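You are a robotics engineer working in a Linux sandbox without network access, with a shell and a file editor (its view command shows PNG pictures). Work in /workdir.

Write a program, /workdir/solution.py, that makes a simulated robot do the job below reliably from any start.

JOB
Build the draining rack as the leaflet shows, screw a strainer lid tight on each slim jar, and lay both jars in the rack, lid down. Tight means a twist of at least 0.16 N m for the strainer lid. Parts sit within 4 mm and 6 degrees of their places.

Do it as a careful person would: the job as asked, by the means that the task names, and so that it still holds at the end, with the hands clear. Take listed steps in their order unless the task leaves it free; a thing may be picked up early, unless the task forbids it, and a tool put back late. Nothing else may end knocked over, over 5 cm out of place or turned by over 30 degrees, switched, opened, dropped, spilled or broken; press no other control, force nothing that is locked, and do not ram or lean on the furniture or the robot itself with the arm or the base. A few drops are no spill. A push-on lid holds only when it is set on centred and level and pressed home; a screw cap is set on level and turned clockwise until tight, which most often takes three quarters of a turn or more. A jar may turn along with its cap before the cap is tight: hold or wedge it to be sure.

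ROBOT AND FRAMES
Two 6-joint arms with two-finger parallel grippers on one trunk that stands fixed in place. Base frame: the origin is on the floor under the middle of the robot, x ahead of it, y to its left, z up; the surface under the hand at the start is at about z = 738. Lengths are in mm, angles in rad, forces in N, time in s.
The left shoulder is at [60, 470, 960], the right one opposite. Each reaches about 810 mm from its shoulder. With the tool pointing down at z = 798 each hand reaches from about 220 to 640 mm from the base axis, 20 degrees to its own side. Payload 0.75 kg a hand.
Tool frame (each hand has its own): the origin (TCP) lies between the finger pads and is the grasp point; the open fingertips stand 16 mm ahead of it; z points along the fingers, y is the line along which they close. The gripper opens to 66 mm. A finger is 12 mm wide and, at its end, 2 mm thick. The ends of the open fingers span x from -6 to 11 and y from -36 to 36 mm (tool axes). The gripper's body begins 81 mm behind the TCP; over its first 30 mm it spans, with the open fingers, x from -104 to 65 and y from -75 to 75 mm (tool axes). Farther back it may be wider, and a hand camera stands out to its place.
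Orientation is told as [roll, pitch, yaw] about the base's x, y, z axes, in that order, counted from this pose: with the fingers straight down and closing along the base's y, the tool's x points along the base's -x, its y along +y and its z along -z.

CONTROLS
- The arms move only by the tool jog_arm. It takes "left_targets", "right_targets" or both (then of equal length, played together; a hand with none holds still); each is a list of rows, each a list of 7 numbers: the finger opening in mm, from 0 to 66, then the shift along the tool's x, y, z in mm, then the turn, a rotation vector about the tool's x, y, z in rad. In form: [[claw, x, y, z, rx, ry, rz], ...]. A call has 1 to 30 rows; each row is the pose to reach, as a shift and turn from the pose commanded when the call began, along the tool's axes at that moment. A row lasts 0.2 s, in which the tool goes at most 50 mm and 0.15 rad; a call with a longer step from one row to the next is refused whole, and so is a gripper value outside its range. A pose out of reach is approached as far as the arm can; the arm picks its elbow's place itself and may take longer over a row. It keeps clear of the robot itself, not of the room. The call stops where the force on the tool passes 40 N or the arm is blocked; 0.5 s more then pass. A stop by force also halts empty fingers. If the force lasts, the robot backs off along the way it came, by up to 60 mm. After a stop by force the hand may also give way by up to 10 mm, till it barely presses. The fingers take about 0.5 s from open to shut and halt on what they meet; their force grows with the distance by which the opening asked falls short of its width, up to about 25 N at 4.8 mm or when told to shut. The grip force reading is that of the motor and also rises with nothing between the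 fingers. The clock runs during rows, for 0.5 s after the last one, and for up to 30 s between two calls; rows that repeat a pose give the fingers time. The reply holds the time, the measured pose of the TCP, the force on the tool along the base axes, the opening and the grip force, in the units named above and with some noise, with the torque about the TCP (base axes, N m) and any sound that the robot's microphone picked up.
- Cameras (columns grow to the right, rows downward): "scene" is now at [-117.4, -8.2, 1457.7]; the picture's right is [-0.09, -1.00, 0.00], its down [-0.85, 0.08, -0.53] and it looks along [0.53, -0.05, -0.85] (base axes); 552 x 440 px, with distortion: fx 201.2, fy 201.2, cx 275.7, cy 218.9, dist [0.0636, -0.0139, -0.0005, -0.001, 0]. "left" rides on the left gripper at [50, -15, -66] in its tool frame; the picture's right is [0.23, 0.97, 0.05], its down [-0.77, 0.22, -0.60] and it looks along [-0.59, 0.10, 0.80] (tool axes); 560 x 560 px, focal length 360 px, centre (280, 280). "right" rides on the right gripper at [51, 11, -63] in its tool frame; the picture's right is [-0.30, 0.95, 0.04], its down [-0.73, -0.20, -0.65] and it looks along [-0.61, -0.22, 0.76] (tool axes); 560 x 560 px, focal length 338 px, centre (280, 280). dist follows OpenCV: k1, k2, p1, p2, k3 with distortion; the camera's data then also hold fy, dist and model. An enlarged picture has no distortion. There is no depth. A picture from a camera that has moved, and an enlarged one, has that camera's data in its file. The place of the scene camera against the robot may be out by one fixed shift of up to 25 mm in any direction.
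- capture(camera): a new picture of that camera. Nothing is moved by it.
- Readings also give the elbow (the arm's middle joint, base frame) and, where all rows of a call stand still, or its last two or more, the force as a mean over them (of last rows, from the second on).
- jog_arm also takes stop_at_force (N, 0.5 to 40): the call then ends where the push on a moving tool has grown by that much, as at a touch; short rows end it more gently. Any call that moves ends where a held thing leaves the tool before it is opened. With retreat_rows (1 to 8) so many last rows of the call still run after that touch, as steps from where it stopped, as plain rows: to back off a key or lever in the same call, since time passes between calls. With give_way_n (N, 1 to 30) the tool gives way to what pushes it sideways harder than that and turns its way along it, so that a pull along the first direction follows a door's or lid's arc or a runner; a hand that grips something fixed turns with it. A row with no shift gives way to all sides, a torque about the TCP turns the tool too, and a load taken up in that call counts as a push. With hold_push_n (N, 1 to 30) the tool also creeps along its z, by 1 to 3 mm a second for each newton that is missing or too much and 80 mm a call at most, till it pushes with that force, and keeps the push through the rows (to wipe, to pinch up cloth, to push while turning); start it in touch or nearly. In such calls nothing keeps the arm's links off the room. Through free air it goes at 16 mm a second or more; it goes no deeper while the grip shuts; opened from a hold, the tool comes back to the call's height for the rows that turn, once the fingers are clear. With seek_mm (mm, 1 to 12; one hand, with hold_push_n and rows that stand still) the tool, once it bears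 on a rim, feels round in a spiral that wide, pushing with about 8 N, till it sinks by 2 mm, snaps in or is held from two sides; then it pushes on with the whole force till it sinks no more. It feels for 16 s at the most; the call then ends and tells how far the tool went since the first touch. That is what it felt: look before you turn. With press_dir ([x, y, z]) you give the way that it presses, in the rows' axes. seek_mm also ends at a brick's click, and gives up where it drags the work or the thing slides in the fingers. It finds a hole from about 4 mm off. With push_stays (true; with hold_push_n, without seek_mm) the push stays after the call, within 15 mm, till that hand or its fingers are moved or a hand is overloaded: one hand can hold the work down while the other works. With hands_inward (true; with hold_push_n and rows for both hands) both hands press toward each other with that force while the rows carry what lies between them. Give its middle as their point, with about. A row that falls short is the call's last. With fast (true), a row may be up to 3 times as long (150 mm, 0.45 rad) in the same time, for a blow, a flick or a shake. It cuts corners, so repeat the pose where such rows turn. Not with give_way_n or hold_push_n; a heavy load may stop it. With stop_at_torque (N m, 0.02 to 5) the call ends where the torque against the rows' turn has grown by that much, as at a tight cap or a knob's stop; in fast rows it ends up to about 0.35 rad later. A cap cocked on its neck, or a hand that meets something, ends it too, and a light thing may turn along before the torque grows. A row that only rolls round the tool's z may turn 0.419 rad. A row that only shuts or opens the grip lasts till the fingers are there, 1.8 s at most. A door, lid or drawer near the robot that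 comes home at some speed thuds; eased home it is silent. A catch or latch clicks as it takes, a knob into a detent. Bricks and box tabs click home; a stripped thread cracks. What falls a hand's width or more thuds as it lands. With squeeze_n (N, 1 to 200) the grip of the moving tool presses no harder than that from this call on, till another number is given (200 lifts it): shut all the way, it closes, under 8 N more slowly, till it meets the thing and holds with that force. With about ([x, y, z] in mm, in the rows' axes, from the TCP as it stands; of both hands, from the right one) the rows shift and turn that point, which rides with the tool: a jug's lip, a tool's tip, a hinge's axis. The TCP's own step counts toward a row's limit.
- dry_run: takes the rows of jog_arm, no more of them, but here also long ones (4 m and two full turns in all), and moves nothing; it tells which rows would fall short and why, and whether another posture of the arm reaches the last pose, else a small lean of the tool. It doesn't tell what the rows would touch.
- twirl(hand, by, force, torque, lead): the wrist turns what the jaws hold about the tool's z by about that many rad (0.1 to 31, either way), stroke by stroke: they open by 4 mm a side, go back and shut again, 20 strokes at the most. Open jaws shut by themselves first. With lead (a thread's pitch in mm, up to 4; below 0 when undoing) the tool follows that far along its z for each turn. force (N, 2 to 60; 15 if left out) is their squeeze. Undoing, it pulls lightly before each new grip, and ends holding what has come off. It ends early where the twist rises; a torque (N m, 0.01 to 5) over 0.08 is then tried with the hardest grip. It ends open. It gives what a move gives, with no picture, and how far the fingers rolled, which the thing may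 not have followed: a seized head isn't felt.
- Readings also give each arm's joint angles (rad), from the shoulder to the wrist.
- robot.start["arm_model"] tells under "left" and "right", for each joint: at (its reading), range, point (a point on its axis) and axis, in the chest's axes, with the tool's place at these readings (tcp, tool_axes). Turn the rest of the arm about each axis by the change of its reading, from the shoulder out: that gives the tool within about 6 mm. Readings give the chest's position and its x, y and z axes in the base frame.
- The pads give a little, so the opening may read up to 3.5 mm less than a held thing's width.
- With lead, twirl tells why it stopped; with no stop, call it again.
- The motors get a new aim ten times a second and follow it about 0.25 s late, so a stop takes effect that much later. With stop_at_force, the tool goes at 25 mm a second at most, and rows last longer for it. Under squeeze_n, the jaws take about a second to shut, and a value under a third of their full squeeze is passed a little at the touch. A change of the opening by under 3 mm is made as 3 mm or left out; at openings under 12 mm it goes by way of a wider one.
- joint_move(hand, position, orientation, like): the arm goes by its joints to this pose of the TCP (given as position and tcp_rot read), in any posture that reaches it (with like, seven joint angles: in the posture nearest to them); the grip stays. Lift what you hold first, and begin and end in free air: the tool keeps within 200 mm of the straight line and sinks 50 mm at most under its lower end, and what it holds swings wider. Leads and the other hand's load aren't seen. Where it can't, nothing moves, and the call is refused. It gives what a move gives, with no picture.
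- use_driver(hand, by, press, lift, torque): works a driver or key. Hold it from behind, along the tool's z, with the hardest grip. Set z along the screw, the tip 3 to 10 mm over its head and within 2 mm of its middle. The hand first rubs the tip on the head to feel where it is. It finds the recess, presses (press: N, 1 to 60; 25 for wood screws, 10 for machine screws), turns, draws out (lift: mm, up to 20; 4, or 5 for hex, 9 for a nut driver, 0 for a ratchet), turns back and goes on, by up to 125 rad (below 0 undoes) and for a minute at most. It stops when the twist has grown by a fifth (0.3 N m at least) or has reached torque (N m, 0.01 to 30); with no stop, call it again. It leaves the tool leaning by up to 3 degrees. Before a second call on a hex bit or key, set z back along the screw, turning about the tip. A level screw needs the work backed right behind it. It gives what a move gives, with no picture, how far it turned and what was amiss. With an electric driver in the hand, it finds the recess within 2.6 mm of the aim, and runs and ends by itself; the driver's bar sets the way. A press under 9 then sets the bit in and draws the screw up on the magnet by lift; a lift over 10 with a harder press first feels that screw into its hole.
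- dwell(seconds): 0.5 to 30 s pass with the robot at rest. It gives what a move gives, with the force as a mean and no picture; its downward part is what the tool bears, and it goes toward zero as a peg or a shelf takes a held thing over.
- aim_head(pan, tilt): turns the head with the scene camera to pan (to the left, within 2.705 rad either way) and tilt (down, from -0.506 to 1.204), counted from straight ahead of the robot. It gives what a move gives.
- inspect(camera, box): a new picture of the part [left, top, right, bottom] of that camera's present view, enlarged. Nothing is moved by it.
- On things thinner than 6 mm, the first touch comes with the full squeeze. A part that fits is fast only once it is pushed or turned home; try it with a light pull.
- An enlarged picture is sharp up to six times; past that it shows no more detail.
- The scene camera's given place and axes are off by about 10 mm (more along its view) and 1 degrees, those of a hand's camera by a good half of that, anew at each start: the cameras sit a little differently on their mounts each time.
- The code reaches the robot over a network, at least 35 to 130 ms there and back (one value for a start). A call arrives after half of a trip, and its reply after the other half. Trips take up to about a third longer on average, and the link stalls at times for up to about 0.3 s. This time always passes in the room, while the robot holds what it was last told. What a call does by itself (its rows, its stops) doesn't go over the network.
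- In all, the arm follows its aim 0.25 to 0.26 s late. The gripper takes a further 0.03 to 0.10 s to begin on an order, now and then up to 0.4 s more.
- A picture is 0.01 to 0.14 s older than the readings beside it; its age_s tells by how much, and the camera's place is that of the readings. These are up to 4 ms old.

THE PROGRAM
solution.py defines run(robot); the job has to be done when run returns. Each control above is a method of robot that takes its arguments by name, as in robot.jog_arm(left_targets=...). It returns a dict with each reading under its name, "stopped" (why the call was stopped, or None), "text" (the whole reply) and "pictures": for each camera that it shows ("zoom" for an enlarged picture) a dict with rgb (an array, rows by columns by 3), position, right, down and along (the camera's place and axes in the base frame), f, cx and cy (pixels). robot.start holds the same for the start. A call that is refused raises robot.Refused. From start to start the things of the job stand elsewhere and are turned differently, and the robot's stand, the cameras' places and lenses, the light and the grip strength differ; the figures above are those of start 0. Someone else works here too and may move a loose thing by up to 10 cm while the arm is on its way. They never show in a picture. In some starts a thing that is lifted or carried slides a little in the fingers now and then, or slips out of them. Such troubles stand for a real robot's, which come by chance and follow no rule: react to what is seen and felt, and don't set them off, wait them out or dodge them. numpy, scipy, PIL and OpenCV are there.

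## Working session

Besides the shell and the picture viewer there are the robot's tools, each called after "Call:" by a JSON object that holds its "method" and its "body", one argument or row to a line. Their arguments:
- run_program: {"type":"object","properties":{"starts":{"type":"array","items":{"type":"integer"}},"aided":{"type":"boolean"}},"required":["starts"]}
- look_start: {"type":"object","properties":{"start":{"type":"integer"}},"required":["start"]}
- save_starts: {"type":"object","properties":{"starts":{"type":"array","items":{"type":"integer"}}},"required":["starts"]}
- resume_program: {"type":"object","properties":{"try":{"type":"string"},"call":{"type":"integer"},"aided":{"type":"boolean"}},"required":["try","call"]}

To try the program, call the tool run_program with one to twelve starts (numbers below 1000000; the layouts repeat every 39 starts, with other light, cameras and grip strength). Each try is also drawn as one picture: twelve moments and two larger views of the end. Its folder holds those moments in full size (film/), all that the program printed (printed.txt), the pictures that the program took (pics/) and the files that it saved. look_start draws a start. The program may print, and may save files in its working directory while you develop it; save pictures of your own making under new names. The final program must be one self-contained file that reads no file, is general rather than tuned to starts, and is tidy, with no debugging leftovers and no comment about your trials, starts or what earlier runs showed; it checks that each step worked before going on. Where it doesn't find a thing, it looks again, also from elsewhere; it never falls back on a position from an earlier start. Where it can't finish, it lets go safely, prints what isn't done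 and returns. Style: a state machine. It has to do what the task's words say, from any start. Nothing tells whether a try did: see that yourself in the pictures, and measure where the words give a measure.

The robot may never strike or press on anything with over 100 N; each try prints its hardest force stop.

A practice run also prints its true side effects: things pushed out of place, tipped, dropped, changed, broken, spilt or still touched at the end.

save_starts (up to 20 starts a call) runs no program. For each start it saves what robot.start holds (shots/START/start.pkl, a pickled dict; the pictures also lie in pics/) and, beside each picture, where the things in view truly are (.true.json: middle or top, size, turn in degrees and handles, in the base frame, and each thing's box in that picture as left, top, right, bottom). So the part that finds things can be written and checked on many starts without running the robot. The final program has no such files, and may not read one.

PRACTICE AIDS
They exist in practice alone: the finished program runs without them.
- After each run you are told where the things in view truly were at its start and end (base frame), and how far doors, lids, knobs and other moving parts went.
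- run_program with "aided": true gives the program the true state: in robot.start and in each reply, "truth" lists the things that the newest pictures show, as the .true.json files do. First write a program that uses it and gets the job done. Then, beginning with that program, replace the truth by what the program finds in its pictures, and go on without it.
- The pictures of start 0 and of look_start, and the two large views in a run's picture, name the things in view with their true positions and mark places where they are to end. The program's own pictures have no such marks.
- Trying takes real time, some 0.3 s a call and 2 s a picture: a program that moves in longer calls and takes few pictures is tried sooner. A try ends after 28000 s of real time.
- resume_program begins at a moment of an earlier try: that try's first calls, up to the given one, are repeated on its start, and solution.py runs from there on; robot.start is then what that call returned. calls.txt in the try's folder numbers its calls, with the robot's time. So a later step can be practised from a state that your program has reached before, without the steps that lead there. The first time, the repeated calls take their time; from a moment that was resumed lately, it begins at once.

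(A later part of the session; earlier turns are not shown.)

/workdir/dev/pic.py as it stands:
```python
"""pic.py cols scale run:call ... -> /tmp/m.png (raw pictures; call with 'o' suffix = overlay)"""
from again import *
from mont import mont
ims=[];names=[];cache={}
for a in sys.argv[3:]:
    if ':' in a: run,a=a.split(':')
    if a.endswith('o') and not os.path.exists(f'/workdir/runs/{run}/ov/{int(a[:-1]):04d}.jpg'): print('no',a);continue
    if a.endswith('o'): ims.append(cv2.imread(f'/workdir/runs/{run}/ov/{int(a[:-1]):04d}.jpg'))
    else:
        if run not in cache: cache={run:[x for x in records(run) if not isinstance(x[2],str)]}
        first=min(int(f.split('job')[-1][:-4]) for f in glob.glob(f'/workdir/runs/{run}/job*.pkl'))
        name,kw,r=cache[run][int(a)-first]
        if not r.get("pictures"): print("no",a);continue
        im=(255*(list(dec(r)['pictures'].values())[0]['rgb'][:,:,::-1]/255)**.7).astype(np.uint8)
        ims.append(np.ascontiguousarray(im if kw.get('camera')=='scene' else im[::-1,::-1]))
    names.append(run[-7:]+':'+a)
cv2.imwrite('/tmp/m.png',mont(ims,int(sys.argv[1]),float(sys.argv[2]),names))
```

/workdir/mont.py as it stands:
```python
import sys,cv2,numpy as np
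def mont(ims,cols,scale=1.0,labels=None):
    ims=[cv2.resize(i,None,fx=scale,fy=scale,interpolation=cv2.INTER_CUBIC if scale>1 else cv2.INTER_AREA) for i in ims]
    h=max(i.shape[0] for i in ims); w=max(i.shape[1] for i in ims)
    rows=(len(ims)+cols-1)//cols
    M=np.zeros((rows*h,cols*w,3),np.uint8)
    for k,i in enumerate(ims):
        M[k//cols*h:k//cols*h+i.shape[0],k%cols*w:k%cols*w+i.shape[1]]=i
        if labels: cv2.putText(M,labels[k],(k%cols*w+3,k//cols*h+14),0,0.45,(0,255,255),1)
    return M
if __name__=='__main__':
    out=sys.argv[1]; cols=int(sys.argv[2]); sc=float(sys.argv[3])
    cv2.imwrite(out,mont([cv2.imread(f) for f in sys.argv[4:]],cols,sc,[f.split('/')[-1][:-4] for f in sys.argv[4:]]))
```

```bash
cd /workdir && cat src/30_vision.py src/35_search.py
```

```text
# ---------------------------------------------------------------- pictures and outlines

FULL_CONTRAST = 0.35
FEWEST_POINTS = 15
NEAREST = 35.0
INDEPENDENT_POINTS = 40
EDGE_NOISE, SHAPE_NOISE = 0.5, 0.2
CLARITY = {'glass': 0.7, 'core': 0.45, 'sheen': 0.4, 'steel': 0.25}  # these outlines are faint before some backgrounds


class View:
    """One undistorted picture with the feature maps in which outlines are sought."""

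    def __init__(self, picture):
        self.rgb = picture['rgb'].astype(np.float32)
        self.f = float(picture['f'])
        self.centre = np.array([picture['cx'], picture['cy']], float) - 0.5
        self.size = np.array(self.rgb.shape[1::-1])
        u, _, vt = np.linalg.svd(np.c_[picture['right'], picture['down'], picture['along']])
        self.told = pose(u @ vt, picture['position'])
        self.maps = {}

    def pixels(self, points):
        return points[..., :2] / np.maximum(points[..., 2:], 1.0) * self.f + self.centre

    def rays(self, pixels):
        xy = (np.asarray(pixels, float) - self.centre) / self.f
        return np.concatenate([xy, np.ones(xy.shape[:-1] + (1,))], axis=-1)

    def inside(self, pixels, margin=3):
        return ((pixels >= margin) & (pixels <= self.size - 1 - margin)).all(axis=-1)

    def feature(self, look, blur):
        """A map that is high on things of this look, whatever the light's colour and strength."""
        if (look, blur) not in self.maps:
            smooth = cv2.GaussianBlur(self.rgb, (0, 0), blur)
            if look == 'dark':
                value = -1.6 * np.log(smooth.mean(axis=2) + 45)
            elif look == 'sheen':
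                value = 2.0 * np.log(smooth.mean(axis=2) + 25)
            elif look == 'sprouts':
                grain = np.minimum(8 * np.abs(self.feature('sheen', 0.8) - self.feature('sheen', 2.0)), 0.8)
                green = np.clip(14 * (self.feature('green', 2.0) - np.median(self.feature('green', 2.0))), 0, 1)
                value = cv2.GaussianBlur(grain * green, (0, 0), blur)
            else:
                value = np.log(smooth + 10) @ np.array(COLOUR_AXES[look], np.float32)
            self.maps[look, blur] = value.astype(np.float32)
        return self.maps[look, blur]

    def sample(self, look, blur, pixels):
        flat = pixels.reshape(-1, pixels.shape[-2], 2).astype(np.float32)
        values = cv2.remap(self.feature(look, blur), flat, None, cv2.INTER_LINEAR, borderMode=cv2.BORDER_REPLICATE)
        return values.reshape(pixels.shape[:-1])

    def contrast(self, looks, pixels, normals, blur):
        """How much each edge stands out inward of its normal; pixels is (edges, trials, 2)."""
        result = np.zeros(pixels.shape[:2], np.float32)
        for look in set(looks):
            rows = looks == look
            step = normals[rows] * (0.6 + blur)
            result[rows] = self.sample(look, blur, pixels[rows] - step) - self.sample(look, blur, pixels[rows] + step)
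        return result

    def nearest_edges(self, looks, pixels, normals, reach):
        """For each point the pixel of the best edge along its normal, and how far it can be trusted."""
        offsets = np.arange(-np.ceil(reach) - 1, np.ceil(reach) + 2)
        across, along = normals[:, None], normals[:, None, ::-1] * [1, -1]
        line = pixels[:, None] + offsets[:, None] * across
        contrast = sum(self.contrast(looks, line + k * along, across, 0.8) for k in (-1.3, 0, 1.3)) / 3
        inner = contrast[:, 1:-1]
        peaks = np.where((inner >= contrast[:, :-2]) & (inner > contrast[:, 2:]), np.maximum(inner, 0), 0)
        at = (peaks * np.exp(-0.5 * (offsets[1:-1] / reach) ** 2)).argmax(axis=1)
        rows = np.arange(len(at))
        before, top, after = contrast[rows, at], contrast[rows, at + 1], contrast[rows, at + 2]
        fine = np.clip(0.5 * (before - after) / np.minimum(before - 2 * top + after, -1e-6), -0.5, 0.5)
        trust = np.clip((peaks[rows, at] - 0.05) / 0.12, 0, 1) * self.inside(pixels)
        return pixels + (offsets[at + 1] + fine)[:, None] * normals, trust


def first_hits(solid, T, rays):
    """Depths at which rays from the camera enter a solid that has the pose T in the camera's frame."""
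    depth = np.full(len(rays), np.inf)
    centre = apply(T, solid.centre)
    near = np.flatnonzero(centre @ centre - (rays @ centre) ** 2 / (rays ** 2).sum(axis=1) < solid.radius ** 2)
    if len(near):
        normals = solid.planes[:, :3] @ T[:3, :3].T
        slope = rays[near] @ normals.T
        reach = (normals @ T[:3, 3] - solid.planes[:, 3]) / np.where(np.abs(slope) < 1e-9, 1e-9, slope)
        enter = np.where(slope <= -1e-9, reach, 0).max(axis=1)
        leave = np.where(slope > -1e-9, reach, np.inf).min(axis=1)
        depth[near] = np.where(enter < leave, enter, np.inf)
    return depth


class Outline:
    """Points on the visible silhouette of a shape that has the pose T in the camera's frame."""

    def __init__(self, view, shape, T, others=(), seeking=False, spacing=4.0):
        """Sprouts are too ragged to measure by, and a sheen is too chancy to seek by."""
        points, normals, looks = [np.zeros((0, 3))], [np.zeros((0, 2))], []
        for solid in shape:
            seen = apply(T, solid.corners)
            if solid.look in (None, 'sheen' if seeking else 'sprouts') or seen[:, 2].min() < 5:
                continue
            flat = view.pixels(seen)
            ring = cv2.convexHull(flat.astype(np.float32), returnPoints=False).ravel()
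            after = np.roll(ring, -1)
            steps = flat[after] - flat[ring]
            lengths = np.maximum(np.linalg.norm(steps, axis=1), 1e-6)
            ends = np.cumsum(lengths)
            along = np.arange(spacing / 2, ends[-1], spacing)
            edge = np.searchsorted(ends, along)
            share = 1 - (ends[edge] - along) / lengths[edge]
            z0, z1 = seen[ring[edge], 2], seen[after[edge], 2]
            share = (share * z0 / (share * z0 + (1 - share) * z1))[:, None]
            points.append(solid.corners[ring[edge]] * (1 - share) + solid.corners[after[edge]] * share)
            normals.append(steps[edge][:, ::-1] * [1, -1] / lengths[edge, None])
            looks += [solid.look] * len(edge)
        points, normals, looks = np.vstack(points), np.vstack(normals), np.array(looks, str)
        seen = apply(T, points)
        pixels = view.pixels(seen)
        keep = np.sort(np.unique(np.round(np.c_[pixels / spacing, normals, looks == 'sheen']), axis=0, return_index=True)[1])
        keep = keep[view.inside(pixels[keep]) & (seen[keep, 2] > NEAREST)]
        points, normals, looks, seen, pixels = points[keep], normals[keep], looks[keep], seen[keep], pixels[keep]
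        rays = view.rays(pixels + normals * np.maximum(1.5, 0.5 * view.f / seen[:, 2:]))
        keep, backed = np.ones(len(points), bool), looks != 'sheen'
        middle = unit(rays.sum(axis=0))
        spread = np.arccos(np.min(rays @ middle / np.linalg.norm(rays, axis=1), initial=1.0))
        for solids, place in [(shape, T), *others]:
            centres = apply(place, [solid.centre for solid in solids])
            distances = np.linalg.norm(centres, axis=1)
            aside = distances * np.sin(np.clip(np.arccos(np.clip(centres @ middle / distances, -1, 1)) - spread, 0, np.pi / 2))
            for solid in [solid for solid, gap in zip(solids, aside) if gap < solid.radius]:
                left = np.flatnonzero(keep)
                depth = first_hits(solid, place, rays[left])
                hidden = (depth < seen[left, 2] - 1.5) & (solid.tone != 'glass' or solids is not shape)
                keep[left] = ~hidden & ~(np.isfinite(depth) & (looks[left] == solid.tone))
                backed[left] |= np.isfinite(depth) & (solid.tone == 'dark')
        keep &= backed
        self.points, self.normals, self.looks, self.pixels = points[keep], normals[keep], looks[keep], pixels[keep]

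    def __len__(self):
        return len(self.points)


class Match:
    """The pose, near a guess with a known spread, in which a shape's outline lies best on a picture's edges."""

    def __init__(self, view, shape, guess, spread, others=()):
        self.view, self.guess, self.T = view, guess, guess
        self.stiffness = np.linalg.inv(spread + np.diag([1e-4] * 3 + [1e-8] * 3))
        self.quality, self.clarity, self.information, self.pull = 0.0, 1.0, np.zeros((6, 6)), np.zeros(6)
        reach = np.inf
        for last in (False, False, True):
            if reach < 6 and not last:
                continue
            self.outline = Outline(view, shape, self.T, others)
            if len(self.outline) < FEWEST_POINTS:
                self.quality = 0.0
                return
            if last:
                self.T = self.settle(self.T, (4, 3, 2.5, 2), slice(None))[1]
                return
            few = slice(None, None, max(1, len(self.outline) // 130))
            starts, reach = self.search(np.linalg.inv(self.stiffness + self.information / 150), few)
            reaches = [r for r in (20, 14, 10, 7, 5) if r <= reach] + [4]
            _, best = max((self.settle(T, reaches + [3], few) for T in starts), key=lambda found: found[0])
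            self.T = self.settle(best, [3], few)[1]

    @property
    def hidden(self):
        return len(self.outline) < 2 * FEWEST_POINTS

    @property
    def good(self):
        return self.quality >= 0.5 * self.clarity and self.surprise < 6

    @property
    def doubtful(self):
        return self.quality < 0.75 * self.clarity and not self.hidden

    @property
    def refuted(self):
        return self.quality < 0.3 and not self.hidden

    @property
    def merit(self):
        """What the picture says for the pose or, below zero, against it."""
        return min(len(self.outline) / 100, 1) * (self.quality - 0.5 * self.clarity)

    def search(self, spread, few):
        """The best few poses on a grid over the ways in which the spread moves the outline most."""
        view, outline = self.view, self.outline
        points, normals, pixels = outline.points[few], outline.normals[few], outline.pixels[few]
        values, vectors = np.linalg.eigh(spread)
        root = vectors * np.sqrt(np.maximum(values, 0))
        slopes = np.vstack([edge_errors(view, self.T, points, np.tile(axis, (len(points), 1)), pixels)[1]
                            for axis in np.eye(2)])
        _, sizes, ways = np.linalg.svd(slopes @ root / np.sqrt(len(points)), full_matrices=False)
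        if sizes[0] < 1.2:
            return [self.T], 0
        for step in (2.5, 4, 6, 9, 13, 19, 28):
            counts = np.round(3 * sizes / step - 0.2).astype(int)
            if np.prod(2.0 * counts + 1) < 16000:
                break
        grid = np.stack(np.meshgrid(*[np.arange(-n, n + 1) for n in counts]), axis=-1).reshape(-1, 6) * step
        sigmas = grid / np.maximum(sizes, 1e-6)
        near = np.linalg.norm(sigmas, axis=1) < 3.6
        grid, sigmas = grid[near], sigmas[near]
        twists = sigmas @ ways @ root.T
        turns = self.T[:3, :3] @ Rotation.from_rotvec(twists[:, 3:]).as_matrix()
        seen = (turns @ points.T).transpose(2, 0, 1) + apply(self.T, twists[:, :3])
        contrast = view.contrast(outline.looks[few], view.pixels(seen), normals[:, None], min(0.4 * step, 6))
        score = np.clip(contrast, -0.05, FULL_CONTRAST).mean(axis=0) * (1 - 0.012 * (sigmas ** 2).sum(axis=1))
        starts = [self.T]
        while len(starts) < 8 and score.max() > 0:
            best = score.argmax()
            starts.append(self.T @ from_twist(twists[best]))
            score[np.linalg.norm(grid - grid[best], axis=1) < 1.9 * step] = 0
        return starts, 2 * step

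    def settle(self, T, reaches, few):
        """Draws the outline onto the nearest edges within ever shorter reaches; gives a score and the pose."""
        view, outline = self.view, self.outline
        points, normals, looks = outline.points[few], outline.normals[few], outline.looks[few]
        noise = np.hypot(EDGE_NOISE, SHAPE_NOISE * view.f / apply(T, points)[:, 2].mean())
        worth = min(1.0, INDEPENDENT_POINTS / len(points)) / noise ** 2
        groups = looks == np.unique(looks)[:, None]  # all edges of one look may seem a little swollen or shrunk
        for reach in reaches:
            pixels = view.pixels(apply(T, points))
            targets, trust = view.nearest_edges(looks, pixels, normals, reach)
            for _ in range(2):
                errors, slopes = edge_errors(view, T, points, normals, targets)
                weights = worth * trust / (1 + (errors / (0.7 * reach)) ** 2) ** 2
                swelling = (groups * weights) @ slopes / (groups @ weights + 1 / (0.8 * noise) ** 2)[:, None]
                weighted = (slopes - groups.T @ swelling).T * weights
                away = to_twist(inverse(self.guess) @ T)
                self.information = weighted @ slopes
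                self.pull = self.information @ away - weighted @ errors
                away = np.linalg.solve(self.information + self.stiffness, self.pull)
                T = self.guess @ from_twist(away)
        self.support = trust * np.exp(-0.5 * (errors / (1.9 * noise)) ** 2)
        clarities = [CLARITY.get(look, 1.0) for look in looks]
        self.quality, self.clarity = np.average([self.support, clarities], axis=1, weights=clarities)
        self.surprise = float(np.sqrt(away @ self.stiffness @ away))
        return self.quality - 0.004 * self.surprise ** 2, T


def edge_errors(view, T, points, normals, targets):
    """Pixel distances of points from their edges, and their slopes by a twist of T in its own frame."""
    seen = apply(T, points)
    errors = ((view.pixels(seen) - targets) * normals).sum(axis=1)
    z = seen[:, 2:]
    pull = view.f / z * np.c_[normals, -(normals * seen[:, :2] / z).sum(axis=1)] @ T[:3, :3]
    return errors, np.c_[pull, np.cross(points, pull)]


# ---------------------------------------------------------------- finding things anywhere on the table

def turned(T, step, span=360):
    return [pose(rot_z(angle * DEG)) @ T for angle in range(0, span, step)]


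def tipped(kind, tilts, heights, step):
    """Postures at these tilts, with the lowest corner at these heights, turned every way."""
    postures = []
    for tilt, height in product(tilts, heights):
        R = rot_y(tilt * DEG)
        T = pose(R, (0, 0, height - (HULLS[kind].corners @ R[2]).min()))
        postures += turned(T, step, 360 if tilt % 180 or kind == 'side' else 180 if kind == 'rail' else 1)
    return postures


SPOTS = np.array([(x, y, 0) for x in range(200, 745, 5) for y in range(-590, 500, 5)], np.float32)
POSTURES = {'base': turned(np.eye(4), 5), 'side': turned(shift(z=BOARD_TOP), 8), 'rail': turned(shift(z=25), 4, 180),
            'jar': [shift(z=BOARD_TOP)], 'lid': [shift(z=BOARD_TOP)], 'closed jar': [np.eye(4)],
            'jar board': turned(np.eye(4), 5), 'rail board': turned(np.eye(4), 5, 180)}
FALLEN = {'side': tipped('side', range(-120, 121, 15), [4], 8),
          'rail': tipped('rail', [0], (0, 14, 36, 53, 88), 4) + tipped('rail', (8, 16, 26, 38), [3], 4),
          'lid': tipped('lid', range(0, 181, 18), (4, 50, 100), 30), 'jar': tipped('jar', (0, 12, 75, 90, 105), [4], 10),
          'closed jar': tipped('closed jar', (0, 12, 45, 70, 90, 110, 135, 160, 180), (4, 35), 10)}
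CLEAR_CONTRAST = 0.2


def edge_strength(view, outline, rows, seen, blur_mm):
    """From 0 to 1, how clear an edge lies at each of the points `seen`, which are (outline rows, trials, 3)."""
    blur = max(round(2 * blur_mm * view.f / float(seen[0, :, 2].mean())) / 2, 0.8)
    contrast = view.contrast(outline.looks[rows], view.pixels(seen), outline.normals[rows, None], blur)
    return np.tanh(np.maximum(contrast / CLEAR_CONTRAST, -0.3))


def telling(outline, clarity):
    """A weight for each point, high for the rarer and clearer looks."""
    looks, look, counts = np.unique(outline.looks, return_inverse=True, return_counts=True)
    weights = ([clarity.get(each, 1.0) for each in looks] / (counts + 5.0) ** 0.7)[look]
    return weights / weights.mean()


def proposals(view, kind, spots, postures, clarity, count):
    """Poses, anywhere in a view, at which much of a shape's outline meets edges."""
    back, found = inverse(view.place), []
    spots = spots[view.inside(view.pixels(apply(back, spots)), 10) & (apply(back, spots)[:, 2] < 2 * view.place[2, 3])]
    if not len(spots):
        return []
    moves = (spots @ back[:3, :3].T).astype(np.float32)
    for T in postures:
        outline = Outline(view, SHAPES[kind], back @ shift(*spots.mean(axis=0)) @ T, seeking=True)
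        if len(outline) < FEWEST_POINTS:
            continue
        left, sums = np.arange(len(spots)), np.cumsum(telling(outline, clarity))
        for points, kept in ((14, 500), (90, 40)):
            rows = np.searchsorted(sums, (np.arange(points) + 0.5) / points * sums[-1])
            seen = apply(back @ T, outline.points[rows]).astype(np.float32)[:, None] + moves[left]
            score = edge_strength(view, outline, rows, seen, 2.2).mean(axis=0)
            order = np.argsort(-score)[:kept]
            left, score = left[order], score[order]
        found += [(value, shift(*spot) @ T) for value, spot in zip(score, spots[left])]
    chosen = []
    for _, T in sorted(found, key=lambda pair: -pair[0]):
        if all(norm(T[:3, 3] - other[:3, 3]) > 11 or norm(T[:3, :3] - other[:3, :3]) > 0.4 for other in chosen):
            chosen.append(T)
        if len(chosen) == count:
            break
    return chosen


class Sighting:
    """A proposed pose, nudged to where it agrees best with several views, and then a little for each of them."""

    def __init__(self, views, kind, T, others, eye=None):
        """A pose that comes with the `eye` that saw it may lie anywhere along that ray and lean any way."""
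        self.shape, self.clarity = SHAPES[kind], {} if eye is None else CLARITY
        outlines = self.outlines(views, T, others)
        if eye is None:
            turns = np.array([0, kind == 'side', kind not in ROUND]) / HULLS[kind].radius
            ways = np.r_[1, 1, any(view.arm for view in views) and kind != 'side', turns]
        else:
            turns = np.array([kind != 'rail', 1, kind not in ROUND]) / HULLS[kind].radius
            ways, ray = np.r_[1, 1, 1, turns], unit(apply(T, HULLS[kind].centre) - eye)
            T = self.best([shift(*ray * way) @ T for way in range(-45, 46, 3)], outlines, 3)
            T = self.nudged(T, outlines, ways, (5, 4, 4, 3))
            outlines = self.outlines(views, T, others)
        self.T = self.nudged(T, outlines, ways, (3, 3, 2, 2, 1, 1, 0.5))
        self.seen = [(view, self.nudged(self.T, [(view, outline)], np.r_[1, 1, 1, 0, 0, turns[2] / 2], (2, 1, 0.5)))
                     for view, outline in outlines]

    def outlines(self, views, T, others):
        """The views that show some of the outline, each with what it shows."""
        found = []
        for view in views:
            back = inverse(view.place)
            screens = view.robot + [(shape, back @ place) for shape, place in others]
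            found.append((view, Outline(view, self.shape, back @ T, screens, seeking=True)))
        return [(view, outline) for view, outline in found if len(outline)]

    def best(self, trials, outlines, blur_mm):
        score = np.zeros(len(trials))
        for view, outline in outlines:
            seen = np.float32(inverse(view.place) @ trials)[:, :3] @ np.float32(np.c_[outline.points, np.ones(len(outline))].T)
            strengths = edge_strength(view, outline, slice(None), seen.transpose(2, 0, 1), blur_mm)
            score += telling(outline, self.clarity) @ strengths
        return trials[score.argmax()]

    def nudged(self, T, outlines, ways, steps):
        nudges = np.array(list(product(*[(0, -way, way) if way else (0,) for way in ways])))
        for step in steps:
            trials = np.tile(T, (len(nudges), 1, 1))
            trials[:, :3, :3] = T[:3, :3] @ Rotation.from_rotvec(nudges[:, 3:] * step).as_matrix()
            trials[:, :3, 3] += nudges[:, :3] * step
            T = self.best(trials, outlines, 0.8 * step)
        return T

    def weigh(self, others):
        """Sets how much of the outline that the other solids leave visible is confirmed, in all and as a share."""
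        confirmed, length = 0.0, 0.0
        for view, T in self.seen:
            for _, outline in self.outlines([view], T, others):
                seen = apply(inverse(view.place) @ T, outline.points)
                mm = seen[:, 2].mean() / view.f
                targets, trust = view.nearest_edges(outline.looks, outline.pixels, outline.normals, max(2.0, 2.0 / mm))
                misses = np.linalg.norm(targets - outline.pixels, axis=1) / max(1.2, 1.3 / mm)
                lengths = 4 * mm * telling(outline, self.clarity)
                ragged = edge_strength(view, outline, slice(None), seen[:, None], 2.5)[:, 0]
                confirmed += lengths @ np.where(outline.looks == 'sprouts', ragged, trust * np.exp(-0.5 * misses ** 2))
                length += lengths.sum()
        self.evidence, self.share = confirmed - 0.45 * length, confirmed / (length + 15)
        return self.evidence


def overlap(kind, T, other_kind, other_T):
    """Whether two things would have to share space."""
    def inside(points, shape, place):
        return np.mean(np.min([solid.gaps(place, points) for solid in shape], axis=0) < 1.0)
    return max(inside(apply(T, CLOUDS[kind]), SHAPES[other_kind], other_T),
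               inside(apply(other_T, CLOUDS[other_kind]), SHAPES[kind], T)) > 0.1


def buried(kind, T, others):
    """Whether much of a thing would lie under the table's top or inside other things."""
    points = apply(shift(z=2) @ T, np.vstack([(solid.corners + solid.centre) / 2 for solid in SHAPES[kind]]))
    gaps = [solid.gaps(place, points) for shape, place in others for solid in shape]
    return np.mean(np.min([points[:, 2], *gaps], axis=0) < 0) > 0.4


def sightings(views, kind, count, known, spots, fallen):
    """The best-confirmed poses for up to `count` things of a kind; `known` lists other things as (kind, pose)."""
    solids = [(SHAPES[other], T) for other, T in known]
    pool = [Sighting(views, kind, T, solids) for view in views
            for T in proposals(view, kind, spots, POSTURES[kind], {}, 3 + 2 * count)]
    if fallen:
        pool += [Sighting(views, kind, T, solids, view.place[:3, 3]) for view in views
                 for T in proposals(view, kind, spots, FALLEN[kind], CLARITY, 10)]
    for sighting in pool:
        sighting.weigh(solids)
    pool = [sighting for sighting in pool if sighting.share > 0.3 and not buried(kind, sighting.T, solids) and not any(
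        overlap(kind, sighting.T, other, T) for other, T in known if other in (JARS if kind in JARS else [kind]))]
    chosen = []
    for _ in range(count if count == 1 else 2 * count):
        chosen = chosen[len(chosen) >= count:]
        free = [one for one in pool if not any(overlap(kind, one.T, kind, other.T) for other in chosen)]
        screens = solids + [(other.shape, other.T) for other in chosen]
        best = max(free, key=lambda one: one.weigh(screens), default=None)
        if best and best.share > 0.5 and best.evidence > 100 * fallen:
            chosen.append(best)
    return chosen
```

```bash
cd /workdir && ./py dev/pic.py 2 1 028_start80:477o 478o 480o 481o; cat dev/again.py; sed -n '/^JAR/,/^def /p' src/20_shapes.py | head -5; grep -n "jar" src/20_shapes.py
```

```text
no 477o
no 480o
"""offline replay of a recorded run: again(run[,from_call]) ; output in /tmp/w"""
import glob,pickle,sys,os
for f in sorted(glob.glob('/workdir/src/*.py'))+['/workdir/dev/harness.py']: exec(compile(open(f).read(),f,'exec'))
class End(BaseException): pass
def records(run):
    out=[]
    with open(f'/workdir/runs/{run}/rec.pkl','rb') as f:
        while True:
            try: out.append(pickle.load(f))
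            except EOFError: return out
def dec(r): return dict(r,pictures={k:dict(p,rgb=cv2.imdecode(p['rgb'],1)) for k,p in r['pictures'].items()}) if r.get('pictures') else r
class Tape:
    class Refused(Exception): pass
    def __init__(s,rec): s.start=dec(rec[0][2]);s.rec=rec[1:];s.until=10**9
    def __getattr__(s,name):
        def g(**kw):
            if not s.rec or s.rec[0][0]!=name or Dev.n>=s.until or kw.get('camera')!=s.rec[0][1].get('camera'): raise End(f'{Dev.n} {name}')
            r=s.rec.pop(0)[2]
            if isinstance(r,str): raise s.Refused(r)
            return dec(r)
        return g
def load(run,n=0,until=10**9):
    Dev.offline=1;os.makedirs('/tmp/w/ov',exist_ok=True);os.chdir('/tmp/w');open('log.txt','w')
    t=Tape(records(run));t.until=until;first=min(int(f.split('job')[-1][:-4]) for f in glob.glob(f'/workdir/runs/{run}/job*.pkl'))
    robot=Spy(t);k=n-first
    while k:
        r=t.rec.pop(0);k-=not isinstance(r[2],str)
        if isinstance(r[2],dict) and r[2].get('truth') and r[1].get('camera')=='scene': Dev.truth=r[2]['truth']
    u=_U(open(f'/workdir/runs/{run}/job{n}.pkl','rb'));u.robot=robot;Dev.n=n
    Dev.job,state=u.load();return Dev.job,state
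def again(run,n=0,until=10**9):
    job,state=load(run,n,until);Dev.job=job
    try: job.run(state)
    except End as e: print('tape ends',e)
    return job
if __name__=='__main__': again(sys.argv[1],*map(int,sys.argv[2:]))
JAR_RADIUS, JAR_HEIGHT, BAY_X = 27.9, 107.7, 39.0
LID_RADIUS, LID_HEIGHT = 28.9, 15.9
LID_LOOSE, LID_TIGHT = 101.5, 96.1  # heights of the lid's open end over the jar's bottom
ROD_RADIUS, RING_RADIUS = 5.0, 10.9

12:LID_LOOSE, LID_TIGHT = 101.5, 96.1  # heights of the lid's open end over the jar's bottom
92:def jar_shape():
105:def closed_jar_shape():
106:    return jar_shape()[:3] + [drum([(3.8, 19), (3.9, 19)], 'core')] + moved(lid_shape(), shift(z=LID_TIGHT))
109:def jar_board_shape():
128:SHAPES = {'base': base_shape(), 'side': side_shape(), 'rail': rail_shape(), 'jar': jar_shape(), 'lid': lid_shape(),
129:          'closed jar': closed_jar_shape(), 'jar board': jar_board_shape(), 'rail board': rail_board_shape()}
130:JARS = ('jar', 'closed jar')
132:WIDTHS = {'side': 5.0, 'rail': 2 * ROD_RADIUS, 'jar': 2 * JAR_RADIUS, 'lid': 2 * LID_RADIUS, 'closed jar': 2 * JAR_RADIUS}
133:SPINES = {'side': EY + EZ, 'rail': EX, 'jar': EZ, 'lid': EZ, 'closed jar': EZ}  # the axes that a grip centres
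134:WEIGHTS = {'side': 0.2, 'rail': 0.2, 'jar': 0.8, 'lid': 0.1, 'closed jar': 0.9}
```

View /tmp/m.png

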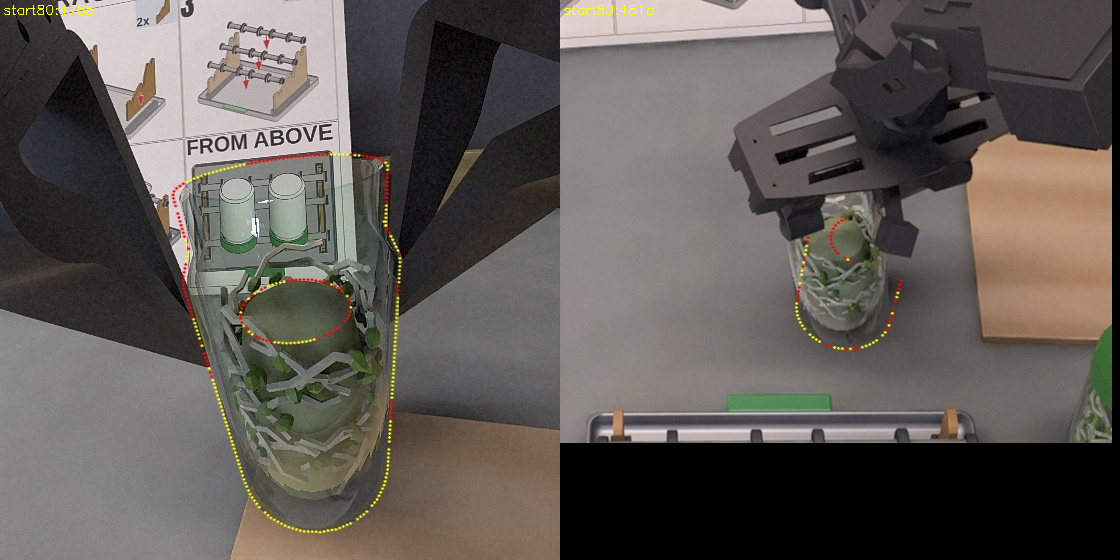

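```bash
cd /workdir && ls runs/028_start80/ov | grep -E '^0?48[01]' ; sed -n 88,108p src/20_shapes.py; cat dev/pic.py; cat src/40_estimate.py
```

```text
0481.jpg
    return [drum([(-95.5, ROD_RADIUS), (95.5, ROD_RADIUS)], 'steel', axis=0, sides=20)] + [
        drum([(x - 3, r - 0.8), (x - 2.2, r), (x + 2.2, r), (x + 3, r - 0.8)], 'dark', axis=0, sides=20) for x, r in rings]


def jar_shape():
    """Body, loose and dense sprouts, neck and the top of the sprouts' core; origin in the middle of the bottom."""
    return [drum([(0, 24.3), (4, JAR_RADIUS), (86.3, JAR_RADIUS), (94, 24.4)], 'glass'),
            drum([(2, 26), (83, 26)], 'sprouts', 'glass'), drum([(4, 22), (69.5, 22)]),
            drum([(94, 24.4), (JAR_HEIGHT, 24.4)], 'glass'), drum([(70.3, 15.9), (70.4, 15.9)], 'core')]


def lid_shape():
    """Origin in the middle of the open end."""
    return [drum([(0, 28.3), (0.6, LID_RADIUS), (LID_HEIGHT - 0.8, LID_RADIUS), (LID_HEIGHT, 28)], 'green'),
            drum([(LID_HEIGHT - 0.4, 21.1), (LID_HEIGHT - 0.3, 21.1)], 'mesh')]


def closed_jar_shape():
    return jar_shape()[:3] + [drum([(3.8, 19), (3.9, 19)], 'core')] + moved(lid_shape(), shift(z=LID_TIGHT))


"""pic.py cols scale run:call ... -> /tmp/m.png (raw pictures; call with 'o' suffix = overlay)"""
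from again import *
from mont import mont
ims=[];names=[];cache={}
for a in sys.argv[3:]:
    if ':' in a: run,a=a.split(':')
    if a.endswith('o') and not os.path.exists(f'/workdir/runs/{run}/ov/{int(a[:-1]):04d}.jpg'): print('no',a);continue
    if a.endswith('o'): ims.append(cv2.imread(f'/workdir/runs/{run}/ov/{int(a[:-1]):04d}.jpg'))
    else:
        if run not in cache: cache={run:[x for x in records(run) if not isinstance(x[2],str)]}
        first=min(int(f.split('job')[-1][:-4]) for f in glob.glob(f'/workdir/runs/{run}/job*.pkl'))
        name,kw,r=cache[run][int(a)-first]
        if not r.get("pictures"): print("no",a);continue
        im=(255*(list(dec(r)['pictures'].values())[0]['rgb'][:,:,::-1]/255)**.7).astype(np.uint8)
        ims.append(np.ascontiguousarray(im if kw.get('camera')=='scene' else im[::-1,::-1]))
    names.append(run[-7:]+':'+a)
cv2.imwrite('/tmp/m.png',mont(ims,int(sys.argv[1]),float(sys.argv[2]),names))
# ---------------------------------------------------------------- arm kinematics

SIDE_SIGN = {'left': -1, 'right': 1}
SHOULDERS = {'left': np.array([60.0, 470, 960]), 'right': np.array([60.0, -470, 960])}
ELBOW, FOREARM_LENGTH, HAND_LENGTH = np.array([59.5, 0, 300.0]), 300.0, 199.8
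WRIST_REACH = 598.0
JOINT_LOW = np.array([-3.054, -1.815, 0.035, -3.054, -1.832, -3.054])
JOINT_HIGH = np.array([3.054, 1.221, 3.106, 3.054, 2.199, 3.054])


def chain(hand, q):
    """The tool's pose, the forearm's pose, and a point on and the direction of each joint's axis."""
    s, shoulder = SIDE_SIGN[hand], SHOULDERS[hand]
    upper = rot_z(s * q[0]) @ rot_y(q[1])
    elbow, fore = shoulder + upper @ ELBOW, upper @ rot_y(q[2])
    wrist, bent = elbow + FOREARM_LENGTH * fore[:, 2], fore @ rot_z(s * q[3]) @ rot_y(q[4])
    tool = pose(bent @ rot_z(s * q[5]), wrist + HAND_LENGTH * bent[:, 2])
    axes = np.array([s * EZ, upper[:, 1], upper[:, 1], s * fore[:, 2], bent[:, 1], s * bent[:, 2]])
    return tool, pose(fore, elbow), np.array([shoulder, shoulder, elbow, wrist, wrist, wrist]), axes


def upper_arm(fore, q):
    return fore @ pose(rot_y(-q[2])) @ shift(*-ELBOW)


def forward(hand, q):
    return chain(hand, q)[0]


def backward(hand, T):
    """Joint angles for a tool pose, elbow up and wrist bent forward; the arm is stretched if it falls short."""
    s, upper = SIDE_SIGN[hand], norm(ELBOW)
    wrist = T[:3, 3] - HAND_LENGTH * T[:3, 2] - SHOULDERS[hand]
    crook = np.arctan2(ELBOW[0], ELBOW[2])
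    bend = np.arccos(np.clip((wrist @ wrist - upper ** 2 - FOREARM_LENGTH ** 2) / (2 * upper * FOREARM_LENGTH), -1, 1))
    lean = (np.arctan2(norm(wrist[:2]), wrist[2]) - crook
            - np.arctan2(FOREARM_LENGTH * np.sin(bend), upper + FOREARM_LENGTH * np.cos(bend)))
    M = (rot_z(heading(wrist)) @ rot_y(lean + bend + crook)).T @ T[:3, :3]
    return np.array([s * heading(wrist), lean, bend + crook, s * heading(M[:, 2]),
                     np.arccos(np.clip(M[2, 2], -1, 1)), s * np.arctan2(M[2, 1], -M[2, 0])])


def within_reach(hand, T):
    """The pose, drawn level toward the shoulder as far as the arm needs it."""
    wrist = T[:3, 3] - HAND_LENGTH * T[:3, 2] - SHOULDERS[hand]
    excess = norm(wrist[:2]) - np.sqrt(WRIST_REACH ** 2 - wrist[2] ** 2)
    return shift(*-max(excess, 0) * unit(wrist[:2])) @ T


def joint_room(q):
    """The least angle left to a joint's limit, to a stretched elbow or to a straight wrist."""
    return min((q - JOINT_LOW).min(), (JOINT_HIGH - q).min(), q[2] - 0.42, q[4] - 0.25)


def holding_torques(hand, q):
    """Rough torques (N m) with which the motors carry the arm."""
    tool, fore, points, axes = chain(hand, q)
    masses = [(0.8, (points[1] + 2 * points[2]) / 3, 2), (0.75, apply(fore, (0, 0, 180)), 3),
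              (0.7, apply(tool, (-8, 0, -125)), 6)]
    levers = np.zeros((6, 3))
    for mass, centre, carriers in masses:
        levers[:carriers] += mass * (centre - points[:carriers])
    return 9.81e-3 * (axes[:, 0] * levers[:, 1] - axes[:, 1] * levers[:, 0])


# ---------------------------------------------------------------- joint estimate of all poses

def adjoint(T):
    R = T[:3, :3]
    return np.block([[R, np.cross(T[:3, 3], R.T).T], [np.zeros((3, 3)), R]])


def doubt(mm, degrees):
    """Standard deviations of a pose along and about its own axes, as the root of a covariance."""
    return np.diag(np.r_[np.broadcast_to(mm, 3), np.broadcast_to(degrees, 3) * DEG])


class Belief:
    """One Kalman filter over the arms' errors, the cameras' mounts and the places of the things."""
    SIZE = 160

    def __init__(self):
        self.spread = np.zeros((self.SIZE, self.SIZE))
        self.nodes, self.used = [], 0

    def enrol(self, node, count):
        self.nodes.append(node)
        self.used += count
        return np.arange(self.used - count, self.used)

    def forget(self, slots, deviations):
        self.spread[slots] = 0
        self.spread[:, slots] = 0
        self.spread[np.ix_(slots, slots)] = deviations @ deviations.T

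    def snapshot(self):
        return self.spread.copy(), [dict(vars(node)) for node in self.nodes]

    def restore(self, snapshot):
        self.spread = snapshot[0].copy()
        for node, state in zip(self.nodes, snapshot[1]):
            vars(node).update(state)

    @staticmethod
    def slopes(node, origin):
        return adjoint(inverse(node.place)) @ (node.slopes() - origin.slopes())

    def relative(self, node, origin):
        """The pose of a node in the frame of another, and its spread as a twist in its own frame."""
        slopes = self.slopes(node, origin)
        return inverse(origin.place) @ node.place, slopes @ self.spread @ slopes.T

    def absorb(self, node, origin, guess, information, pull):
        """Takes in a measurement of a relative pose, given as information and pull on a twist of the guess."""
        total = np.zeros(self.SIZE)
        for _ in range(3):
            slopes = self.slopes(node, origin)
            bent = to_twist(inverse(guess) @ inverse(origin.place) @ node.place) - slopes @ total
            gain = self.spread @ slopes.T @ np.linalg.inv(np.eye(6) + information @ slopes @ self.spread @ slopes.T)
            step = gain @ (pull - information @ bent) - total
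            total += step
            for each in self.nodes:
                each.nudge(step[each.slots])
        self.spread -= gain @ information @ slopes @ self.spread
        self.spread = (self.spread + self.spread.T) / 2


class Node:
    """A frame with an uncertain pose in the frame of its parent."""

    def __init__(self, belief, parent, T, deviations):
        self.belief, self.slots = belief, belief.enrol(self, 6)
        self.put(parent, T, deviations)

    def put(self, parent, T, deviations):
        self.parent, self.T = parent, T
        self.belief.forget(self.slots, deviations)

    def loosen(self, deviations):
        self.belief.spread[np.ix_(self.slots, self.slots)] += deviations @ deviations.T

    def pin(self, T, ways):
        """Takes in that the pose is T along these ways, which are twists divided by their standard deviations."""
        self.belief.absorb(self, self.parent, T, ways.T @ ways, np.zeros(6))

    def hand_over(self, parent):
        """From now on the frame rides with another parent; what is known of its place is kept."""
        change = np.eye(Belief.SIZE)
        change[self.slots] = self.belief.slopes(self, parent)
        self.belief.spread = change @ self.belief.spread @ change.T
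        self.parent, self.T = parent, inverse(parent.place) @ self.place

    @property
    def place(self):
        return self.parent.place @ self.T if self.parent else self.T

    @property
    def at(self):
        return self.place[:3, 3]

    def slopes(self):
        slopes = self.parent.slopes() if self.parent else np.zeros((6, Belief.SIZE))
        slopes[:, self.slots] += adjoint(self.place)
        return slopes

    def nudge(self, step):
        self.T = self.T @ from_twist(step)


class Thing(Node):
    def __init__(self, belief, kind):
        super().__init__(belief, None, np.eye(4), doubt(0, 0))
        self.kind = kind

    @property
    def shape(self):
        return SHAPES[self.kind]

    @property
    def corners(self):
        return apply(self.place, HULLS[self.kind].corners)

    @property
    def middle(self):
        return apply(self.place, HULLS[self.kind].centre)

    @property
    def toppled(self):
        return abs(self.place[2, 0]) > 0.07 if self.kind == 'rail' else self.place[2, 2] < np.cos(8 * DEG)

    @property
    def freedoms(self):
        """Strikes out of a twist the turn about the thing's own axis of symmetry."""
        return np.diag([1, 1, 1, self.kind != 'rail', 1, self.kind not in ROUND])

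    def about_parent(self, deviations):
        """Deviations along and about the parent's axes, in the thing's own frame."""
        return self.freedoms @ adjoint(inverse(self.T)) @ deviations


class Tool:
    """The true tool frame: the motors' angles plus fixed offsets, sag and a play that changes as they move."""
    OFFSETS = np.array([1.0, 1.4, 1.8, 2.6, 2.2, 2.8]) * DEG
    SAG = np.array([0, 0.05, 0.2, 0.3, 0.5, 0]) * DEG
    PLAY = np.array([0.1, 0.08, 0.1, 0.25, 0.25, 0.3]) * DEG

    def __init__(self, belief, hand, q):
        self.belief, self.hand, self.slots = belief, hand, belief.enrol(self, 18)
        self.errors, self.q, self.torques = np.zeros((3, 6)), q, holding_torques(hand, q)
        belief.forget(self.slots, np.diag(np.r_[self.OFFSETS, self.SAG, self.PLAY]))

    def moved_to(self, q):
        self.stir(np.abs(q - self.q).max() / 0.3)
        self.q, self.torques = q, holding_torques(self.hand, q)

    def stir(self, amount):
        kept, play, spread = np.exp(-amount), self.slots[12:], self.belief.spread
        self.errors[2] *= kept
        spread[play] *= kept
        spread[:, play] *= kept
        spread[play, play] += (1 - kept ** 2) * self.PLAY ** 2

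    def error(self, torques):
        return self.errors[0] + self.errors[1] * torques + self.errors[2]

    def motor_angles(self, T):
        q = backward(self.hand, T)
        return q - self.error(holding_torques(self.hand, q))

    def place_at(self, q):
        return forward(self.hand, q + self.error(holding_torques(self.hand, q)))

    def links(self):
        return chain(self.hand, self.q + self.error(self.torques))

    @property
    def place(self):
        return self.links()[0]

    def slopes(self):
        _, _, points, axes = self.links()
        twists = np.c_[np.cross(points, axes), axes].T
        slopes = np.zeros((6, Belief.SIZE))
        slopes[:, self.slots] = np.hstack([twists, twists * self.torques, twists])
        return slopes

    def nudge(self, step):
        self.errors = self.errors + step.reshape(3, 6)
```

```bash
cd /workdir && ./py dev/pic.py 2 1 028_start80:478 481 477 480
```

```text
(no output)
```

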